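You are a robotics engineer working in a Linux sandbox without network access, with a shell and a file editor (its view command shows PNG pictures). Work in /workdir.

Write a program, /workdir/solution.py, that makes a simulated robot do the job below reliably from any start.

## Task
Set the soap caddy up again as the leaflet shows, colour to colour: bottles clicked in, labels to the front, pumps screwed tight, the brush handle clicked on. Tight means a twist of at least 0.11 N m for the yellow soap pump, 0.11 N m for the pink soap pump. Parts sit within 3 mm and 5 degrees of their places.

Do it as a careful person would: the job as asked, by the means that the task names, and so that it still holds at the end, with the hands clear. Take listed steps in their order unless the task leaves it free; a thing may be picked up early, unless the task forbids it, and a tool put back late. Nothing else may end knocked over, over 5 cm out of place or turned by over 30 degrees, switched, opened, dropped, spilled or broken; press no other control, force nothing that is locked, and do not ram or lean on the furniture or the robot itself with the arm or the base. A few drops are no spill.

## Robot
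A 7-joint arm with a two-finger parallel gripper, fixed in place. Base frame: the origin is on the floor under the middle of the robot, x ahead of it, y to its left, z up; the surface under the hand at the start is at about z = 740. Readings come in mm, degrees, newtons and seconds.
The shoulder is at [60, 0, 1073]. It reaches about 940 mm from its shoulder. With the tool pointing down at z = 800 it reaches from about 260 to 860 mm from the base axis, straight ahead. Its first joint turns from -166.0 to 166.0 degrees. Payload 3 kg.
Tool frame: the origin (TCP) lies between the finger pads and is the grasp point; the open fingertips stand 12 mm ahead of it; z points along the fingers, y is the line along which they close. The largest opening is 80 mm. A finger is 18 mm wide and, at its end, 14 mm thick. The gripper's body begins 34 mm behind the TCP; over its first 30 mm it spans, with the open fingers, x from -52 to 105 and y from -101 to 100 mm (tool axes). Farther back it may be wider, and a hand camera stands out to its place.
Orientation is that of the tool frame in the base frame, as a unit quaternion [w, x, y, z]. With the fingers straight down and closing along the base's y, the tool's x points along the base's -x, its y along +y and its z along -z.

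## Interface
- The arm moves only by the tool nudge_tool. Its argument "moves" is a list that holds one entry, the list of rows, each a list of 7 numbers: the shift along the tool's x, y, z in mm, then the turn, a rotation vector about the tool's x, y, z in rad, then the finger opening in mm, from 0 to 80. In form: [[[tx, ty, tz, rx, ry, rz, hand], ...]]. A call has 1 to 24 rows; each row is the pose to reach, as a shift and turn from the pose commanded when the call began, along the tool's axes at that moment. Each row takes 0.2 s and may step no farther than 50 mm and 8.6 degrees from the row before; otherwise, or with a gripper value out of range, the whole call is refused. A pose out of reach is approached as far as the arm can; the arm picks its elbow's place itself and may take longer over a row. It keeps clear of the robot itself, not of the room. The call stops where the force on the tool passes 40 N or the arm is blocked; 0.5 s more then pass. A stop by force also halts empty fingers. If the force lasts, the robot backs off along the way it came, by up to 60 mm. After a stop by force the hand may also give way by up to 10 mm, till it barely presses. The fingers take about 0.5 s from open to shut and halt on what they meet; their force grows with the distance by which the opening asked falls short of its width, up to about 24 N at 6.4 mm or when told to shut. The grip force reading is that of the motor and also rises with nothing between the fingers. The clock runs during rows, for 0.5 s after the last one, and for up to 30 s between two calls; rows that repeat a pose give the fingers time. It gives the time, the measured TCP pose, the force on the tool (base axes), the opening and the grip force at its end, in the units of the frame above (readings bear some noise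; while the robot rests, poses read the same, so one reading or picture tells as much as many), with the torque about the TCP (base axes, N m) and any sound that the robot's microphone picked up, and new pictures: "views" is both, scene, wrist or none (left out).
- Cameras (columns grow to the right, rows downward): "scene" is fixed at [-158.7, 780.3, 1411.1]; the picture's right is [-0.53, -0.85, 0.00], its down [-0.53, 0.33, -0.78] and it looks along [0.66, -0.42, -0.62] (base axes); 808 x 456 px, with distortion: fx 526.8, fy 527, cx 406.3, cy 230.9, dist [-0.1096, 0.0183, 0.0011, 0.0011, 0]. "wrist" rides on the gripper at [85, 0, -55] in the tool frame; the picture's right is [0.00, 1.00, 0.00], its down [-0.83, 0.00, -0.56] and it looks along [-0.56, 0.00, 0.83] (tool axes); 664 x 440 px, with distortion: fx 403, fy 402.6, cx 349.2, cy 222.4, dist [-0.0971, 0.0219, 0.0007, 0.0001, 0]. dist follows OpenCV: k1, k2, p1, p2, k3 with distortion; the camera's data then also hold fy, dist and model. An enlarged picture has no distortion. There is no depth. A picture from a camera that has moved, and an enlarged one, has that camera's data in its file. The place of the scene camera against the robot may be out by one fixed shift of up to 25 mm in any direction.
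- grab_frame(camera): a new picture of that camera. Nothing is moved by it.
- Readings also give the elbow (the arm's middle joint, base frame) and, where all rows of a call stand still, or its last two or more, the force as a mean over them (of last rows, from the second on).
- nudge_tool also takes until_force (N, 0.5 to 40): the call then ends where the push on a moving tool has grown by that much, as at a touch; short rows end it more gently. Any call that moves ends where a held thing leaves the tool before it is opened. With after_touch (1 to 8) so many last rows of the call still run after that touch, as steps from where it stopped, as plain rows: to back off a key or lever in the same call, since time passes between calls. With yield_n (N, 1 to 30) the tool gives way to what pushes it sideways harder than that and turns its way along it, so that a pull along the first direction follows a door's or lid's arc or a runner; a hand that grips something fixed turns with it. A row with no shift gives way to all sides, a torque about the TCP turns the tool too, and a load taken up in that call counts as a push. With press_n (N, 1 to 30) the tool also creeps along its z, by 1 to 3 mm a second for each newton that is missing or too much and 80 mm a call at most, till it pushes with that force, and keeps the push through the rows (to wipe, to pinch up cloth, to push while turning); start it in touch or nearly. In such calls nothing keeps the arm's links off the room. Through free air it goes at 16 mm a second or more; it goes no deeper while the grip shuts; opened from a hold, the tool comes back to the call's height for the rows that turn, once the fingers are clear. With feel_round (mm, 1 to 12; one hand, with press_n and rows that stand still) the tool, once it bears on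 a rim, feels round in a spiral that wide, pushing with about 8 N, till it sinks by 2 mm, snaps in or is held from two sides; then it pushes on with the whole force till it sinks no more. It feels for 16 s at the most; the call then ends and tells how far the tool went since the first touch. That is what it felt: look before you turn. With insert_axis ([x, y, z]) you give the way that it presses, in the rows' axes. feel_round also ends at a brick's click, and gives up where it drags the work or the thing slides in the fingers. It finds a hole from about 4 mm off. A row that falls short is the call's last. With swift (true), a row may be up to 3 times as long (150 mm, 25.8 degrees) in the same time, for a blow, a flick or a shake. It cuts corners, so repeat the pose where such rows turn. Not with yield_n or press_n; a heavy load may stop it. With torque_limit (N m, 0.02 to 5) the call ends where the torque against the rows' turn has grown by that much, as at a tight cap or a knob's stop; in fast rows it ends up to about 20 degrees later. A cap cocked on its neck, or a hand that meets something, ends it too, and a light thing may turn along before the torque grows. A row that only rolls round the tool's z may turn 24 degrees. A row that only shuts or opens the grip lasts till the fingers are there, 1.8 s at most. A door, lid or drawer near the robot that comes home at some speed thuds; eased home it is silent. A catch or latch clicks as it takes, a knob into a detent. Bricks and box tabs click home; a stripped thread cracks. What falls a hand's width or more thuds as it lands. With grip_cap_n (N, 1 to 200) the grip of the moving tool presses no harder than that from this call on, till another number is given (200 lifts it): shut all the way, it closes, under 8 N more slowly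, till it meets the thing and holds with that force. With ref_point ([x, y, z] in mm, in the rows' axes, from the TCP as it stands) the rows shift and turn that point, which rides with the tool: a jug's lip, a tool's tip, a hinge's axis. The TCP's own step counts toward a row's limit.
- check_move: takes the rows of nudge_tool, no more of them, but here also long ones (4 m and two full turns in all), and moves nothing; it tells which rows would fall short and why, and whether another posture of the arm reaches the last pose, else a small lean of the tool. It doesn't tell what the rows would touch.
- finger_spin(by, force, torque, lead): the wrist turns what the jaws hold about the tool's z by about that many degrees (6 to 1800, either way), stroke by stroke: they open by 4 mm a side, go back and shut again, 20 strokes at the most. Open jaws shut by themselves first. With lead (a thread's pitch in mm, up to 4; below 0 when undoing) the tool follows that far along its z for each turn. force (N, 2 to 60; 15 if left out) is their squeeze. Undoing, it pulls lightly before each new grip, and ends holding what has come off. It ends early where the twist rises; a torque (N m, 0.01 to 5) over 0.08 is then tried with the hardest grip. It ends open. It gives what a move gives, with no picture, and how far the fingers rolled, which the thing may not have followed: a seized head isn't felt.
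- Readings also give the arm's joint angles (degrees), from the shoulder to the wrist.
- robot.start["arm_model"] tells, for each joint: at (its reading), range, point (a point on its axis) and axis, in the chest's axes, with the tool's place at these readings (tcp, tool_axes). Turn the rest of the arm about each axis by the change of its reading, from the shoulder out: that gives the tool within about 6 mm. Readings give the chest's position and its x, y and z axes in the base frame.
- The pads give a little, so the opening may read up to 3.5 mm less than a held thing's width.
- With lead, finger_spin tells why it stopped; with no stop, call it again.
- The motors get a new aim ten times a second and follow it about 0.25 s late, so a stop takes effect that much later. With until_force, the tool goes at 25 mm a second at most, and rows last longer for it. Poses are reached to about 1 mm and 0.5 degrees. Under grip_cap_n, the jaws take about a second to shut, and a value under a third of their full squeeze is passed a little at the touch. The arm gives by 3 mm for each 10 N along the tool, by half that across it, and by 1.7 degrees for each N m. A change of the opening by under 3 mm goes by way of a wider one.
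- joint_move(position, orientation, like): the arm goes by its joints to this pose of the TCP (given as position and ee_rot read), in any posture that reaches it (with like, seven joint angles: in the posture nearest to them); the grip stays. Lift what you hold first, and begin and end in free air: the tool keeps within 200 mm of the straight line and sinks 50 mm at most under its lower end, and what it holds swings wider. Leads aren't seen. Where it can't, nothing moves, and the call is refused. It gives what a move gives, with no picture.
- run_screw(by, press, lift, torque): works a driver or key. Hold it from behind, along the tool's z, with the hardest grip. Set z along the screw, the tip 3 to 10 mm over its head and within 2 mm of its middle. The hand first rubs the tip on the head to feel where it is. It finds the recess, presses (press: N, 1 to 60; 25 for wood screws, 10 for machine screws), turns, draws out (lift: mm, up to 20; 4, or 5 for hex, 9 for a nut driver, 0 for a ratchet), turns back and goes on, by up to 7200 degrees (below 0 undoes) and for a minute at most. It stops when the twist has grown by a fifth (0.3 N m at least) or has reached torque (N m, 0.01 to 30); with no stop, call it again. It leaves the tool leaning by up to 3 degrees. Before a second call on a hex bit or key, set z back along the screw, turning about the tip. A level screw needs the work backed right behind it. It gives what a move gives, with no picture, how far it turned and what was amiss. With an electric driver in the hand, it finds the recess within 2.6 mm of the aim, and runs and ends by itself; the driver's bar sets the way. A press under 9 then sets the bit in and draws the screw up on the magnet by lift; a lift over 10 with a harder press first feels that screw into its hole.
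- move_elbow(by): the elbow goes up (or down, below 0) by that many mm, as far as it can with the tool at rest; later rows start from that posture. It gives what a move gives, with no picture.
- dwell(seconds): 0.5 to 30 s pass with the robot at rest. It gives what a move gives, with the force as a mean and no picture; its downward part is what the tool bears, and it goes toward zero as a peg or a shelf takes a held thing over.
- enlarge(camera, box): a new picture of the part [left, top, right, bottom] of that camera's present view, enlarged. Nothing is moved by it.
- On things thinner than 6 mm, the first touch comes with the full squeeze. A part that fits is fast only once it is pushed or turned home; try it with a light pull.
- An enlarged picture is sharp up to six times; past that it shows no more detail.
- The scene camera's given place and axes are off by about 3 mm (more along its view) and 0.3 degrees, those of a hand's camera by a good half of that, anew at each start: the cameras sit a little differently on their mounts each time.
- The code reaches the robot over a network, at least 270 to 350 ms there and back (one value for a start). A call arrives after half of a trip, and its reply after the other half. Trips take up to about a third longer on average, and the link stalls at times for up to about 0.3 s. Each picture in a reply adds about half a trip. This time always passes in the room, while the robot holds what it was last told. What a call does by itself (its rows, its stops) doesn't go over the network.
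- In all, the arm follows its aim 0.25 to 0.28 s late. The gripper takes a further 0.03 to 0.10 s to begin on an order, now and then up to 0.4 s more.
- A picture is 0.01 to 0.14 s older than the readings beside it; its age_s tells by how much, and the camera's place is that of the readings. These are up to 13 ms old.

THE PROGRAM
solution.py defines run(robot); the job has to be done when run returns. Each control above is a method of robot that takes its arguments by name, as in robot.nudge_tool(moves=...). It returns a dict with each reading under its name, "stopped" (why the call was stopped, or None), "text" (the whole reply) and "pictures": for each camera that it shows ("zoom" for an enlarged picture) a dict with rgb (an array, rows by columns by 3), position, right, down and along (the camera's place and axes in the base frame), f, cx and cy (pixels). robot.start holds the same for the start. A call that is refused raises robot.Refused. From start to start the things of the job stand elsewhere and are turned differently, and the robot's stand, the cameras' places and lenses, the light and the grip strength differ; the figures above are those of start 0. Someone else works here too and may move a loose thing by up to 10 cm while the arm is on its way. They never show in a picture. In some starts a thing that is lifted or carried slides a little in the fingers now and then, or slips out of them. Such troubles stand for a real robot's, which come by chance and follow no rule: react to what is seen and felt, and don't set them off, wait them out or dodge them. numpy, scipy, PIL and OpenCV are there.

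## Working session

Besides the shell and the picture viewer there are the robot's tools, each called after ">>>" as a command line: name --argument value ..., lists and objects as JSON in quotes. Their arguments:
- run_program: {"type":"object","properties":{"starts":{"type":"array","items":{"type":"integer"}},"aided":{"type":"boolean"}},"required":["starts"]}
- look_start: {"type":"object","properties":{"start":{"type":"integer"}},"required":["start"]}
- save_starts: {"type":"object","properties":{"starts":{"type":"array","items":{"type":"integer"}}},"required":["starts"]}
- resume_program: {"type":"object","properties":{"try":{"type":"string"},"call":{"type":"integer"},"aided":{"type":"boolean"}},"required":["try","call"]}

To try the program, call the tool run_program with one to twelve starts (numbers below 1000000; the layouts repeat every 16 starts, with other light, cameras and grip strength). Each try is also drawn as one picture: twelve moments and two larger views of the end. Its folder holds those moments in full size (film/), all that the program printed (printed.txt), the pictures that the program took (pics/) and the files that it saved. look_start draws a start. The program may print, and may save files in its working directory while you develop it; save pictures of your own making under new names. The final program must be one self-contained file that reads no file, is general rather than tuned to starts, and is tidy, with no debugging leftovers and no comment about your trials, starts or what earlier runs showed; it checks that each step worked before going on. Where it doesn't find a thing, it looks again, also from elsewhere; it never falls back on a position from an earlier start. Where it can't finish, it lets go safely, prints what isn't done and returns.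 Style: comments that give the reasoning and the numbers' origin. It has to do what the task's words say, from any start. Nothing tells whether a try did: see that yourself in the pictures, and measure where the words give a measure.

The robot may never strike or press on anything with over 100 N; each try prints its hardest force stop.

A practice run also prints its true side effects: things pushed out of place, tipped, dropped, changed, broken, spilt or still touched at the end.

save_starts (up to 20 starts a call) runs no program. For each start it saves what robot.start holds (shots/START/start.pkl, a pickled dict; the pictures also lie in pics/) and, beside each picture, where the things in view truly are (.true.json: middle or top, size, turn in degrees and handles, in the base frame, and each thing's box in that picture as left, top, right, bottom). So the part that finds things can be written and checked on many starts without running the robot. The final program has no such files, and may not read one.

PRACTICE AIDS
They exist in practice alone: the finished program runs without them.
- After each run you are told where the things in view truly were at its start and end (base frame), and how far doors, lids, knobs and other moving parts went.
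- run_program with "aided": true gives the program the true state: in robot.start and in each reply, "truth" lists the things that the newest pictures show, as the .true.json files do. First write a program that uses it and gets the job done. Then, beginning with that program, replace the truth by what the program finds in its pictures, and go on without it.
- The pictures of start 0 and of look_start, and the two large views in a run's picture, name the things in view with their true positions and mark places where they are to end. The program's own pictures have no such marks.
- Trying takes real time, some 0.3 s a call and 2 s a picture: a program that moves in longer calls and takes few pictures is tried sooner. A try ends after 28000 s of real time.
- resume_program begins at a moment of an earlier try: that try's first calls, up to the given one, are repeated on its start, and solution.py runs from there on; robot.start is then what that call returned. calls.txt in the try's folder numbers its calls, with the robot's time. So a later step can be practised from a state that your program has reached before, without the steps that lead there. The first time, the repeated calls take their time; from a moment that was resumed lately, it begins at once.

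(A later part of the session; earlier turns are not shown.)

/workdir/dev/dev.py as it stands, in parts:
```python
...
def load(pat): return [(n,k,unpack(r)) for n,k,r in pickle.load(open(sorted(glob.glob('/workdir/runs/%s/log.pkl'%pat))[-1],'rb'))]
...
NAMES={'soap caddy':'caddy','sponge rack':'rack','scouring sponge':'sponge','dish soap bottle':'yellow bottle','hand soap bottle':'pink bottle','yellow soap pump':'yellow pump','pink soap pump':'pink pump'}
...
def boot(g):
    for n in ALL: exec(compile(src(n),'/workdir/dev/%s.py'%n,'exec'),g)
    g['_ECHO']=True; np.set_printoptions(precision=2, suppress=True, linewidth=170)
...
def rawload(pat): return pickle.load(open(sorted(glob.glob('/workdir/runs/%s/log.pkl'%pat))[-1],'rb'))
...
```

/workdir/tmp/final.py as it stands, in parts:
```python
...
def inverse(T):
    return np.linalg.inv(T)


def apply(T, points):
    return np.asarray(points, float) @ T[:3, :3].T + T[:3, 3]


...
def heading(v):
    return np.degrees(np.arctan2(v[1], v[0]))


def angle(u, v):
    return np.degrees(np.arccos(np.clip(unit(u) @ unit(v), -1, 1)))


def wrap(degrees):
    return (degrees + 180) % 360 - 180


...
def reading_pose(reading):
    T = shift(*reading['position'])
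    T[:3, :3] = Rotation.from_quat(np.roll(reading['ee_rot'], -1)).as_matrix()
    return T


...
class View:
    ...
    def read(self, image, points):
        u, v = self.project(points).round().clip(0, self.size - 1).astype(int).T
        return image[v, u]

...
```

View /workdir/tmp/a.png

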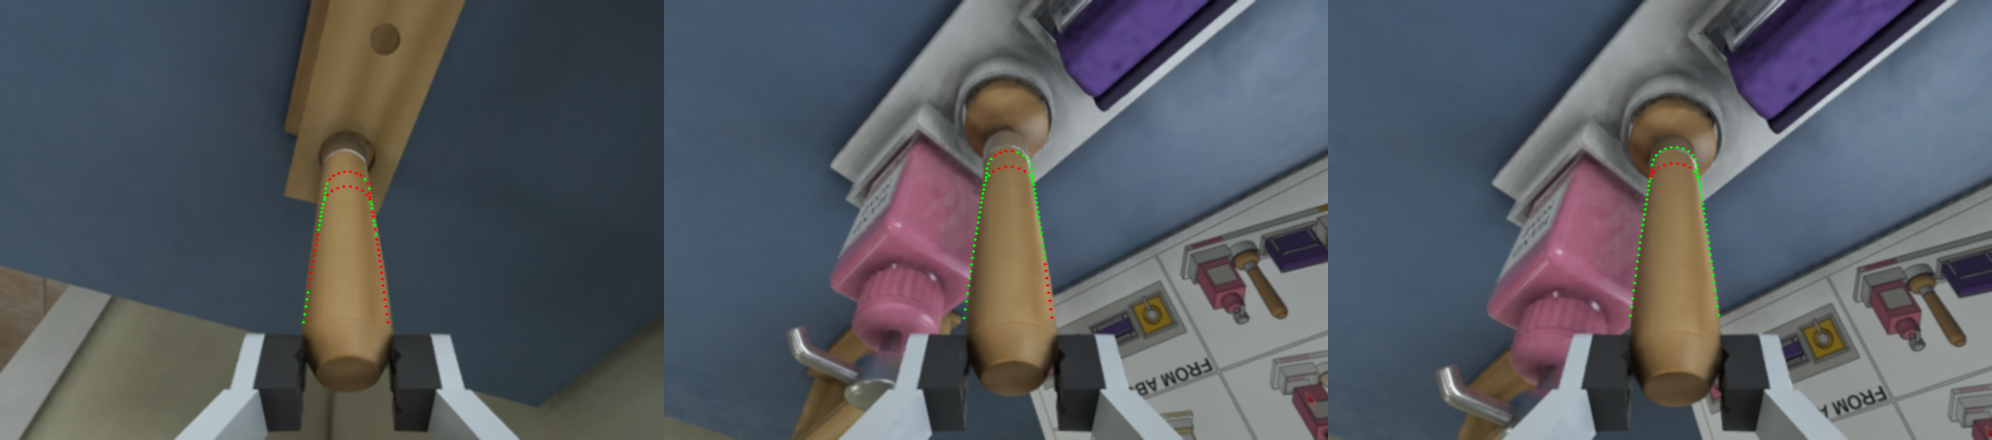

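```bash
cd /workdir; export OMP_NUM_THREADS=1 OPENBLAS_NUM_THREADS=1; cat > tmp/t75.py <<'E'
exec(open('/workdir/dev/dev.py').read()); boot(globals())
carries=collections.Counter(); runs=0
for d in sorted(glob.glob('/workdir/runs/0[0-9][0-9]_*/log.pkl')):
    run=d.split('/')[-2]
    if int(run[:3])<int(sys.argv[1]): continue
    try: log=rawload(run)
    except Exception: continue
    runs+=1; last=h=None; hold=0
    for i,e in enumerate(log):
        n,k,r=e[:3]
        if n!='nudge_tool' or 'position' not in r: continue
        if k['moves'][0][-1][6]>0: h=None; continue
        tr={NAMES.get(t['name'],t['name']):t for t in r.get('truth') or []}; T=reading_pose(r)
        if h is None:
            c=[(np.linalg.norm(apply(inverse(T),t['centre'])*[1,3,.5]),a) for a,t in tr.items() if a not in('caddy','leaflet','drying stand')]
            if not c or r['grip_width']<2: continue
            h=min(c)[1]; last=apply(inverse(T),tr[h]['centre']); z0=tr[h]['centre'][2]; t0=r['t']; lifted=False; lean=angle(T[:3,2],-Z); continue
        if h not in tr or last is None: continue
        p=apply(inverse(T),tr[h]['centre']); m=np.array(k['moves'][0])[-1]; w=T[:3,:3]@m[:3]
        if not lifted and w[2]>10: lifted=True; carries[h]+=1
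        if lifted and 'press_n' not in k and 'until_force' not in k and np.linalg.norm(p-last)>3.5:
            _print(run[:3],run[9:],i,h,(T[:3,:3]@(p-last)).round().tolist(),'lean %.0f'%lean,'t %.0f'%(r['t']-t0),'move',np.hypot(*w[:2]).round(),w[2].round(),'w',r['grip_width'],'LEFT' if r['stopped'] else '')
            if r['grip_width']<2: p=None
        last=p
_print(runs,dict(carries))
E
python tmp/t75.py 12 | cut -c1-200; grep -n "def bottle_pieces" -A7 dev/b_things.py
```

```text
025 0 62 rack [-55.0, 69.0, -36.0] lean 0 t 6 move 183.0 6.0 w 0.0 LEFT
025 0 395 yellow pump [-1.0, -1.0, -4.0] lean 0 t 12 move 133.0 -3.0 w 32.0 
025 0 1121 brush handle [-1.0, -0.0, -72.0] lean 1 t 3 move 0.0 84.0 w 0.0 LEFT
031 11 175 yellow pump [-1.0, 0.0, -4.0] lean 0 t 17 move 196.0 0.0 w 32.7 
031 11 277 pink pump [0.0, -0.0, -5.0] lean 0 t 10 move 121.0 -0.0 w 32.2 
031 4 102 brush head [-0.0, 0.0, -4.0] lean 0 t 10 move 0.0 -0.0 w 40.1 
031 4 679 pink pump [-0.0, 0.0, -4.0] lean 1 t 8 move 1.0 -0.0 w 32.1 
032 4 82 sponge [-0.0, 0.0, -6.0] lean 0 t 12 move 173.0 1.0 w 26.0 
032 4 105 brush head [-62.0, 95.0, -51.0] lean 0 t 7 move 238.0 -1.0 w 0.0 LEFT
033 42 178 brush head [17.0, -13.0, -43.0] lean 0 t 4 move 0.0 37.0 w 15.0 
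033 42 179 brush head [7.0, -5.0, -7.0] lean 0 t 5 move 75.0 0.0 w 0.0 LEFT
033 42 261 pink bottle [-141.0, 5.0, -99.0] lean 0 t 9 move 165.0 1.0 w 0.3 LEFT
034 49 85 sponge [1.0, 1.0, -7.0] lean 0 t 5 move 0.0 82.0 w 25.9 
034 49 195 yellow bottle [98.0, 25.0, -163.0] lean 0 t 6 move 0.0 122.0 w 0.0 LEFT
034 49 344 yellow pump [0.0, 0.0, -4.0] lean 3 t 10 move 339.0 22.0 w 32.2 
034 52 125 brush head [1.0, 0.0, -49.0] lean 0 t 5 move 1.0 37.0 w 0.0 LEFT
034 52 203 yellow bottle [1.0, -1.0, -73.0] lean 0 t 5 move 1.0 59.0 w 0.0 LEFT
035 64 105 sponge [-1.0, 0.0, -5.0] lean 0 t 6 move 131.0 -0.0 w 25.7 
035 66 173 yellow bottle [-84.0, 91.0, -101.0] lean 0 t 13 move 0.0 -0.0 w 0.0 LEFT
035 69 56 rack [3.0, -3.0, -12.0] lean 32 t 2 move 0.0 12.0 w 42.3 
035 69 115 sponge [0.0, 0.0, -5.0] lean 0 t 10 move 114.0 0.0 w 25.7 
036 66 99 sponge [-1.0, -1.0, -5.0] lean 0 t 8 move 264.0 -2.0 w 26.0 
036 66 172 yellow bottle [-3.0, 125.0, -75.0] lean 10 t 8 move 293.0 -2.0 w 0.0 LEFT
036 66 225 pink bottle [12.0, 74.0, -100.0] lean 0 t 7 move 0.0 59.0 w 0.1 LEFT
036 69 492 pink pump [1.0, 0.0, -4.0] lean 0 t 12 move 328.0 4.0 w 31.7 
036 69 734 brush handle [-2.0, -1.0, 6.0] lean 1 t 415 move 4.0 -170.0 w 23.4 LEFT
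036 69 741 brush handle [-2.0, 0.0, 6.0] lean 1 t 434 move 1.0 -170.0 w 23.6 LEFT
036 69 746 brush handle [-2.0, -2.0, 4.0] lean 1 t 446 move 3.0 -170.0 w 23.3 LEFT
036 69 751 brush handle [-2.0, 0.0, 3.0] lean 1 t 457 move 2.0 -170.0 w 23.4 LEFT
037 64 152 brush head [-63.0, 39.0, -136.0] lean 10 t 6 move 0.0 122.0 w 0.2 LEFT
037 66 227 yellow bottle [-33.0, -106.0, -103.0] lean 10 t 12 move 0.0 -0.0 w 0.0 LEFT
037 69 129 sponge [-1.0, -1.0, -15.0] lean 0 t 7 move 1.0 83.0 w 72.9 
037 69 368 pink pump [35.0, 61.0, -66.0] lean 0 t 7 move 166.0 -0.0 w 0.2 
038 64 83 sponge [0.0, -0.0, -4.0] lean 0 t 7 move 202.0 -1.0 w 25.7 
038 64 202 pink bottle [0.0, -0.0, -13.0] lean 0 t 1 move 0.0 12.0 w 54.0 
038 64 206 pink bottle [-1.0, 0.0, -3.0] lean 0 t 9 move 153.0 1.0 w 53.7 
038 66 117 sponge [0.0, -1.0, -4.0] lean 0 t 8 move 262.0 0.0 w 25.9 
038 66 186 yellow bottle [-101.0, -40.0, -102.0] lean 10 t 5 move 1.0 62.0 w 0.0 LEFT
038 66 623 brush handle [-0.0, -0.0, -4.0] lean 14 t 6 move 0.0 181.0 w 23.2 
038 66 625 brush handle [3.0, -2.0, 1.0] lean 14 t 14 move 71.0 -49.0 w 23.2 
038 69 90 sponge [19.0, -47.0, -90.0] lean 0 t 9 move 198.0 1.0 w 0.0 LEFT
038 69 118 sponge [0.0, 0.0, -7.0] lean 0 t 12 move 138.0 1.0 w 25.7 
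038 76 651 pink pump [-8.0, -3.0, 11.0] lean 15 t 99 move 1.0 -148.0 w 32.2 
039 67 612 pink bottle [0.0, 0.0, -12.0] lean 0 t 1 move 0.0 12.0 w 50.0 
039 67 615 pink bottle [-0.0, -0.0, -202.0] lean 0 t 8 move 0.0 204.0 w 50.0 
039 67 616 pink bottle [-142.0, 308.0, -1.0] lean 0 t 12 move 321.0 0.0 w 50.0 
039 67 617 pink bottle [-244.0, 217.0, 0.0] lean 0 t 16 move 321.0 -0.0 w 50.0 
039 67 618 pink bottle [-0.0, -0.0, 203.0] lean 0 t 19 move 0.0 -203.0 w 50.0 
039 67 620 pink bottle [-3.0, -2.0, 1.0] lean 0 t 21 move 1.0 -0.0 w 50.0 
039 74 515 brush handle [-8.0, -3.0, -24.0] lean 0 t 2 move 0.0 40.0 w 49.8 
039 74 518 brush handle [-160.0, 46.0, -21.0] lean 0 t 7 move 164.0 1.0 w 49.8 
039 74 519 brush handle [0.0, 1.0, 29.0] lean 0 t 8 move 0.0 -29.0 w 49.8 
039 74 578 yellow bottle [0.0, 1.0, -10.0] lean 0 t 1 move 0.0 12.0 w 49.9 
039 74 581 yellow bottle [-1.0, 1.0, -4.0] lean 0 t 4 move 1.0 3.0 w 49.9 
039 74 582 yellow bottle [411.0, 210.0, -1.0] lean 0 t 7 move 164.0 0.0 w 49.9 
039 74 583 yellow bottle [1.0, -0.0, 4.0] lean 0 t 8 move 0.0 -3.0 w 49.9 
039 76 768 brush handle [-4.0, -4.0, -22.0] lean 0 t 2 move 0.0 41.0 w 50.0 
039 76 771 brush handle [10.0, 11.0, -152.0] lean 0 t 8 move 0.0 130.0 w 50.0 
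039 76 772 brush handle [246.0, -149.0, 1.0] lean 0 t 12 move 339.0 -0.0 w 50.0 
039 76 773 brush handle [186.0, -365.0, 1.0] lean 0 t 16 move 338.0 1.0 w 50.0 
039 76 774 brush handle [2.0, -1.0, 157.0] lean 0 t 18 move 0.0 -158.0 w 50.0 
039 76 842 yellow bottle [0.0, 1.0, -11.0] lean 0 t 1 move 0.0 12.0 w 49.9 
039 76 845 yellow bottle [1.0, 0.0, -204.0] lean 0 t 8 move 1.0 203.0 w 49.9 
039 76 846 yellow bottle [-134.0, 369.0, 2.0] lean 0 t 12 move 339.0 -1.0 w 49.9 
039 76 847 yellow bottle [-312.0, 240.0, -0.0] lean 0 t 16 move 339.0 1.0 w 49.9 
039 76 848 yellow bottle [-2.0, -1.0, 202.0] lean 0 t 18 move 1.0 -203.0 w 49.9 
040 80 282 yellow bottle [113.0, -44.0, -70.0] lean 10 t 16 move 134.0 -0.0 w 0.0 LEFT
040 80 362 yellow bottle [22.0, 1.0, -63.0] lean 32 t 7 move 65.0 -17.0 w 0.0 LEFT
040 80 443 pink bottle [-48.0, -113.0, -101.0] lean 0 t 7 move 152.0 -1.0 w 0.1 LEFT
040 84 334 yellow bottle [89.0, -49.0, -63.0] lean 32 t 6 move 114.0 1.0 w 43.9 
045 1017 446 brush handle [2.0, 2.0, -61.0] lean 31 t 3 move 0.0 84.0 w 0.3 LEFT
045 1059 405 brush handle [2.0, 0.0, -17.0] lean 1 t 4 move 1.0 84.0 w 23.7 
045 1059 408 brush handle [73.0, -218.0, -121.0] lean 1 t 9 move 332.0 -0.0 w 0.2 LEFT
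046 202 152 yellow bottle [30.0, -106.0, -103.0] lean 0 t 6 move 1.0 52.0 w 0.0 LEFT
046 202 361 pink pump [2.0, -0.0, -14.0] lean 0 t 4 move 1.0 90.0 w 31.5 
046 202 387 pink pump [-0.0, -0.0, -9.0] lean 0 t 4 move 1.0 90.0 w 31.5 
046 206 184 pink bottle [1.0, 3.0, -96.0] lean 0 t 5 move 2.0 74.0 w 0.0 
046 206 246 yellow pump [-0.0, 0.0, -4.0] lean 1 t 10 move 178.0 -1.0 w 31.9 
046 208 146 yellow bottle [-91.0, 126.0, -125.0] lean 0 t 8 move 166.0 -0.0 w 0.0 LEFT
046 208 197 pink bottle [1.0, 4.0, -21.0] lean 0 t 5 move 82.0 -2.0 w 53.7 
046 208 333 pink bottle [-246.0, -275.0, -824.0] lean 0 t 6 move 0.0 48.0 w 0.0 LEFT
046 209 412 brush handle [-1.0, -1.0, -23.0] lean 2 t 4 move 1.0 98.0 w 22.9 
046 209 460 brush handle [-1.0, -0.0, 5.0] lean 2 t 87 move 1.0 -50.0 w 23.5 
046 209 464 brush handle [-3.0, 0.0, 5.0] lean 2 t 95 move 2.0 -115.0 w 23.4 
97 {'rack': 101, 'sponge': 101, 'brush head': 99, 'yellow bottle': 110, 'pink bottle': 88, 'yellow pump': 109, 'pink pump': 129, 'brush handle': 81}
73:def bottle_pieces(colour):
74-    return painted(colour, block((-27, 27), (-27, 27), (0, 93.4), 5), lathe((15, 93), (12.3, 99)),
75-                   lathe((12.3, 94), (12.3, 112))) + [(block((-22, 22), (-27.3, -26), (36, 76)), GREY)]
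76-
77-
78-def pump_pieces(colour):
79-    """The origin is at the collar's lower rim."""
80-    return [(lathe((17, 0), (17, 17.9), (13.5, 20.8), sides=32), colour)] + painted(
```

```bash
cd /workdir; export OMP_NUM_THREADS=1 OPENBLAS_NUM_THREADS=1; grep -n -A75 "plan yellow bottle" runs/046_start208/notes.txt | grep -v "first\|track\|done" | cut -c1-150 | head -48; cat > tmp/t73.py <<'E'
exec(open('/workdir/dev/dev.py').read()); boot(globals())
def moves(log,a,b,*names):
    last={}
    for i in range(a,min(b,len(log))):
        for t in log[i][2].get('truth') or []:
            n=NAMES.get(t['name'],t['name']); p=np.array(t['centre'])
            if n in names and (n not in last or np.linalg.norm(p-last[n])>4): last[n]=p; _print(i,n,p,t['yaw'],t['tilt'])
if __name__=='__main__':
  log=rawload('046_start208'); moves(log,140,340,'pink bottle','yellow bottle')
E
python tmp/t73.py | cut -c1-190
```

```text
42:[133] plan yellow bottle 0.39 tilt [0.0, 0.0] [0.0, 0.0, 83.0]
44-[143] in hand yellow bottle 1.00 [-1.78, 0.64, 0.14, 0.09, -0.15, 0.03]
45-[146] PRINT yellow bottle clicked in place: the thing slipped out of the fingers
47-[160] way yellow bottle 1.40
49-[160] aside pink bottle [0.03] [139.88, 700.09, 740.0] 0.00 54
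51-[171] in hand pink bottle 0.97 [-0.94, 0.1, -0.69, 0.09, 0.7, -0.06]
53-[177] in hand pink bottle 1.00 [-0.12, 0.05, 0.41, 0.01, 0.42, -0.01]
54-[182] PRINT yellow bottle clicked in place: there is no way yet to take the yellow bottle to its place
56-[185] aside pink bottle [0.03] [139.86, 620.06, 740.0] 0.00 54
58-[195] in hand pink bottle 1.00 [-1.5, -0.08, -0.61, 0.01, 0.96, 0.07]
61-[201] in hand pink bottle 0.49 [-4.06, 0.36, 21.25, -0.02, 0.82, 0.08]
62-[210] PRINT yellow bottle clicked in place: there is no way yet to take the yellow bottle to its place
64-[213] aside pink bottle [0.03] [99.85, 660.01, 740.0] 0.00 54
65-[222] PRINT yellow bottle clicked in place: the arm did not arrive: short by 26 mm, 94 degrees
67-[225] aside pink bottle [0.06] [140.15, 700.01, 740.0] 0.00 54
69-[240] in hand pink bottle 0.96 [-1.07, 1.39, -0.3, 0.15, 0.74, 0.01]
71-[245] in hand pink bottle 1.00 [0.95, -0.95, 0.27, 0.1, 0.16, -0.02]
72-[250] PRINT yellow bottle clicked in place: there is no way yet to take the yellow bottle to its place
74-[253] aside pink bottle [1.62] [100.09, 700.12, 740.0] 0.00 54
75-[260] PRINT yellow bottle clicked in place: something is in the way of the fingers or the view at the pink bottle
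77-[273] way pink bottle 0.33
79-[273] aside pink bottle [1.61] [60.07, 700.13, 740.0] 0.00 54
81-[285] in hand pink bottle 1.00 [-1.26, 1.35, -0.05, 0.07, 1.11, 0.1]
83-[289] in hand pink bottle 1.00 [-0.13, -0.68, -0.32, 0.08, -0.12, 0.04]
84:[294] plan yellow bottle 9.68 tilt [0.0, -32.0] [-0.0, -3.18, 88.09]
86-[306] in hand yellow bottle 0.84 [-0.38, -0.11, -0.44, -0.01, -0.25, -0.09]
88-[312] in hand yellow bottle 0.87 [2.09, 1.66, 1.34, -0.18, -0.69, 0.17]
89-[315] seat yellow bottle high -0.79 [1.58, -1.29] [0.5, -1.8, 2.3] ['snap']
91-[318] plan pink bottle 1.65 tilt [0.0, 0.0] [0.0, 0.0, 83.0]
93-[331] in hand pink bottle 1.00 [-1.18, 0.42, -0.88, 0.0, 0.77, -0.03]
94-[333] PRINT pink bottle clicked in place: the thing slipped out of the fingers
96-[399] PRINT pink bottle found: the pink bottle is not to be found
98-[462] PRINT pink bottle found: the pink bottle is not to be found
100-[525] PRINT pink bottle found: the pink bottle is not to be found
102-[589] PRINT pink bottle found: the pink bottle is not to be found
104-[654] PRINT pink bottle found: the pink bottle is not to be found
106-[717] PRINT pink bottle found: the pink bottle is not to be found
108-[780] PRINT pink bottle found: the pink bottle is not to be found
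110-[843] PRINT pink bottle found: the pink bottle is not to be found
112-[906] PRINT pink bottle found: the pink bottle is not to be found
140 yellow bottle [336. 571. 796.] 39.0 0
140 pink bottle [404. 610. 796.] 44.0 0
142 yellow bottle [336. 570. 818.] 39.0 0
145 yellow bottle [336. 570. 892.] 39.0 0
146 yellow bottle [347. 566. 767.] 43.0 90
170 pink bottle [405. 611. 818.] 44.0 0
173 pink bottle [299. 740. 818.] 44.0 0
175 pink bottle [140. 699. 818.] 56.0 1
176 pink bottle [140. 700. 808.] 56.0 1
179 pink bottle [141. 700. 797.] 56.0 1
194 pink bottle [140. 700. 817.] 55.0 0
197 pink bottle [141. 622. 796.] 68.0 0
203 pink bottle [141. 621. 801.] 68.0 0
204 pink bottle [140. 618. 813.] 68.0 1
205 pink bottle [140. 619. 809.] 68.0 1
207 pink bottle [139. 619. 796.] 68.0 0
239 pink bottle [139. 620. 818.] 68.0 0
242 pink bottle [140. 660. 818.] 170.0 1
243 pink bottle [142. 701. 818.] -87.0 1
244 pink bottle [142. 702. 808.] -87.0 1
247 pink bottle [141. 701. 796.] -87.0 1
284 pink bottle [141. 703. 818.] -82.0 0
287 pink bottle [ 60. 698. 818.] -30.0 1
288 pink bottle [ 61. 698. 808.] -30.0 1
291 pink bottle [ 60. 698. 796.] -30.0 1
305 yellow bottle [347. 566. 793.] 43.0 90
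308 yellow bottle [347. 566. 924.] 43.0 90
309 yellow bottle [473. 504. 900.] -51.0 44
310 yellow bottle [657. 448. 891.] -144.0 2
311 yellow bottle [657. 448. 841.] -144.0 2
314 yellow bottle [656. 446. 823.] -144.0 1
315 yellow bottle [657. 445. 810.] -144.0 0
330 pink bottle [ 60. 698. 817.] -30.0 0
333 pink bottle [-186.  422.   42.] -59.0 105
334 pink bottle [-169.  452.   27.] 42.0 90
```

View /workdir/runs/046_start208/film.png

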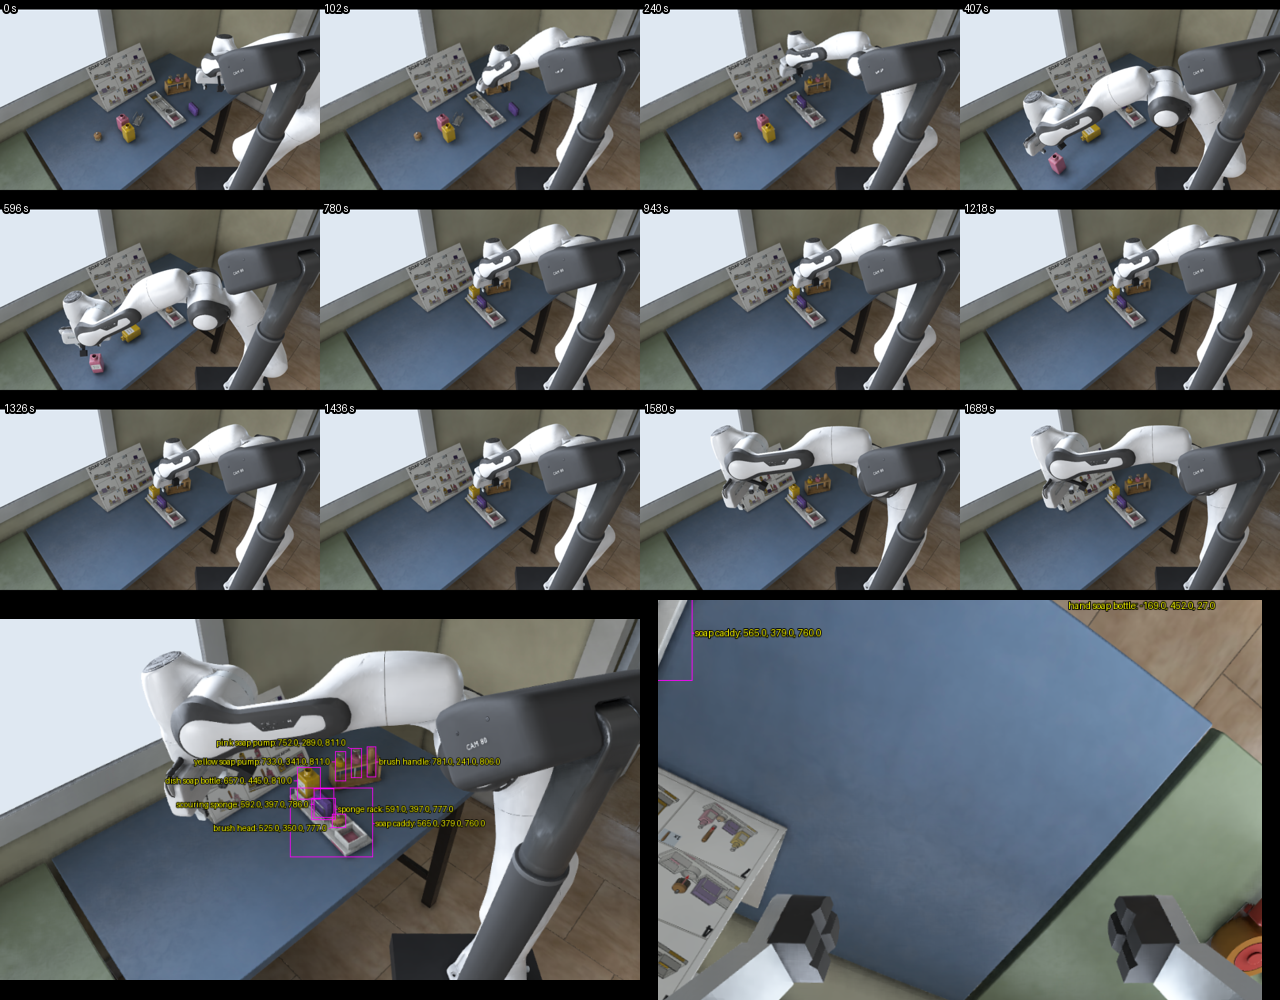

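```bash
cd /workdir; export OMP_NUM_THREADS=1 OPENBLAS_NUM_THREADS=1; cat > tmp/t80.py <<'E'
exec(open('/workdir/dev/dev.py').read()); boot(globals())
for d in sorted(glob.glob('/workdir/runs/%s_*/notes.txt'%sys.argv[1])):
    run=d.split('/')[-2]; N=open(d).read(); log=rawload(run); out=[]
    def tr(i,name):
        for j in range(min(i,len(log)-1),0,-1):
            for t in log[j][2].get('truth') or []:
                if NAMES.get(t['name'],t['name'])==name: return t
    for m in re.finditer(r'\[(\d+)\] done (\w+) pump on its bottle True\n(?:(?!on its bottle).)*?stroke \S+ (\S+) True(?:(?!on its bottle).)*?\[(\d+)\] tight (\S+) (\S+)',N,re.S):
        a,c,turned,b,short,thread=m.groups(); a=int(a); b=int(b); f=lambda i:wrap(tr(i,c+' pump')['yaw']-tr(i,c+' bottle')['yaw'])
        out.append('%s start%+.0f cnt%.0f true%.0f meas%+.1f/%+.0f'%(c[0],wrap(f(a)-893),float(turned),893+wrap(f(a)-f(b)-893),float(short),f(b)))
    _print(run[9:],' | '.join(out))
E
python tmp/t80.py '04[56]'
```

```text
1016 y start-1 cnt891 true889 meas+0.2/+3 | p start+0 cnt895 true893 meas+0.1/+0
1017 y start-1 cnt891 true893 meas-0.7/-1 | p start+0 cnt893 true891 meas+3.2/+2
1047 y start+1 cnt897 true892 meas+1.1/+2 | p start+0 cnt892 true892 meas+1.2/+1
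1053 y start+0 cnt891 true891 meas+0.8/+2 | p start+0 cnt894 true891 meas+2.6/+2
1055 y start+0 cnt897 true896 meas-2.1/-3 | p start+0 cnt891 true892 meas+1.6/+1
1059 y start+0 cnt901 true893 meas+0.0/+0 | p start+0 cnt893 true890 meas+3.1/+3
1060 y start+0 cnt893 true891 meas+1.5/+2 | p start+0 cnt894 true893 meas-0.5/+0
86 y start+0 cnt892 true892 meas+1.2/+1 | p start+0 cnt895 true894 meas-2.3/-1
200 y start+0 cnt896 true893 meas+0.9/+0 | p start+1 cnt893 true890 meas+4.1/+4
201 y start+0 cnt889 true888 meas+5.1/+5 | y start+1 cnt892 true891 meas+2.6/+3 | p start-1 cnt890 true889 meas+3.5/+3
202 y start+1 cnt894 true893 meas+1.8/+1 | p start+1 cnt889 true890 meas+4.3/+4
203 y start+1 cnt893 true893 meas+0.2/+1 | p start+0 cnt893 true892 meas+1.8/+1
204 y start+0 cnt916 true901 meas-7.2/-8 | y start-5 cnt898 true896 meas-8.1/-8 | y start-8 cnt892 true893 meas-8.8/-8 | y start+2 cnt899 true894 meas+0.9/+1 | p start+2 cnt897 true892 meas+2.8/+3
205 y start+0 cnt897 true894 meas-1.5/-1 | p start+0 cnt893 true892 meas+1.0/+1
206 y start+2 cnt893 true893 meas+1.3/+2 | p start-5 cnt897 true895 meas-6.5/-7 | p start+0 cnt894 true891 meas+1.7/+2
207 y start+0 cnt894 true892 meas+0.6/+1 | p start+1 cnt892 true891 meas+3.5/+3
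208 
209 y start+0 cnt892 true891 meas+2.5/+2 | p start+0 cnt898 true895 meas-2.2/-2
210 y start+0 cnt891 true891 meas+2.0/+2 | p start+0 cnt897 true895 meas-0.6/-2
211 y start+0 cnt894 true893 meas+0.3/+0 | p start+0 cnt897 true896 meas-1.7/-3
```

```bash
cd /workdir; export OMP_NUM_THREADS=1 OPENBLAS_NUM_THREADS=1; cat > tmp/t81.py <<'E'
exec(open('/workdir/dev/dev.py').read()); boot(globals())
def trace(run,name,a,b):
    log=rawload(run); S=pickle.load(open('/workdir/runs/%s/states.pkl'%run,'rb')); out=[]; last=None
    for i in range(a,b):
        q=[t for t in log[i][2].get('truth') or [] if NAMES.get(t['name'],t['name'])==name]; s=S[i+1]; p=s['things'][name][0]
        if s['held']==name: p=reading_pose(next(r for n,k,r in log[i::-1] if 'position' in r))@s['in_hand']
        if q and p is not None:
            e=round(wrap(heading(p[:3,0])-q[0]['yaw']))
            if e!=last: out.append('%d%s%s:%+d'%(i,log[i][0][0],'H'*(s['held']==name),e)); last=e
    _print(run,' '.join(out))
trace('046_start204','yellow pump',190,700); trace('046_start206','pink pump',30,450)
E
python tmp/t81.py; grep -n "plan yellow pump\|\] tight \|pump on its" runs/046_start204/notes.txt | cut -c1-100;  grep -n "plan pink pump\|way pink pump\|pink pump on its" runs/046_start206/notes.txt | cut -c1-100
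```

```text
046_start204 190n:+0 249g:+1 263nH:+0 266g:-1 273n:-121 274n:-1 283n:-3 292n:-4 301n:+152 302n:-6 311n:+79 312n:+95 313n:-15 314n:-14 326g:+1 339n:+0 340n:-3 341n:+124 342n:+10 352n:+4 353n:+10 362n:+4 363n:+10 372n:+4 373n:+10 382n:+4 383n:+12 391g:+7 404nH:+6 407g:+2 414n:+3 415n:-117 416n:+3 417n:+2 444n:+160 445n:+2 453n:+1 454n:+87 455n:+2 457n:+3 469g:+0 483n:-4 484n:+124 485n:+10 494n:+4 495n:+10 505n:+4 506n:+10 515n:+4 516n:+10 525n:+5 526n:+11 534g:+13 536g:+12 538nH:+11 550g:+13 557n:-106 558n:+14 566n:+13 567n:+14 576n:+15 585n:+177 586n:+17 596n:+105 597n:+16 599n:+17 611g:+0 626n:-5 627n:+114 628n:+0 638n:-6 639n:+1 648n:-5 649n:+1 658n:-4 659n:+2 668n:-4 669n:+3 677g:+0 688nH:-1 693g:+0
046_start206 30n:-1 330g:+0 339nH:+6 344nH:+7 345n:+6 347g:+1 354n:+0 355n:-119 356n:+2 357n:+1 387n:+83 388n:+179 389n:+1 399n:+11 400n:+0 401n:+1 403n:+2 415g:+0 431n:-6 432n:+1 441n:-5 442n:+2
74:[244] plan yellow pump 2.13 tilt [0.0, 0.0] [0.0, 0.0, 17.0]
82:[266] done yellow pump on its bottle True
107:[326] tight -7.20 893.00
110:[333] tight -7.56 893.00
133:[386] plan yellow pump 0.16 tilt [0.0, 0.0] [0.0, 0.0, 17.0]
142:[407] done yellow pump on its bottle True
167:[469] tight -8.11 895.38
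170:[476] tight -8.36 895.38
193:[529] plan yellow pump 0.11 tilt [0.0, 0.0] [0.0, 0.0, 17.0]
202:[550] done yellow pump on its bottle True
227:[611] tight -8.79 893.00
230:[619] tight -8.53 893.00
253:[672] plan yellow pump 0.11 tilt [0.0, 0.0] [0.0, 0.0, 17.0]
262:[693] done yellow pump on its bottle True
287:[755] tight 0.92 895.38
298:[778] done pink pump on its bottle True
319:[842] tight 2.81 896.90
5:[46] way pink pump 1.43
6:[49] way pink pump 2.73
107:[325] plan pink pump 1.93 tilt [0.0, 0.0] [0.0, 0.0, 17.0]
116:[347] done pink pump on its bottle True
139:[415] way pink pump 1.88
140:[415] way pink pump 1.74
142:[424] way pink pump 3.48
143:[424] way pink pump 3.35
167:[477] plan pink pump 0.12 tilt [0.0, 0.0] [0.0, 0.0, 17.0]
176:[499] done pink pump on its bottle True
199:[564] way pink pump 1.16
200:[564] way pink pump 1.14
```

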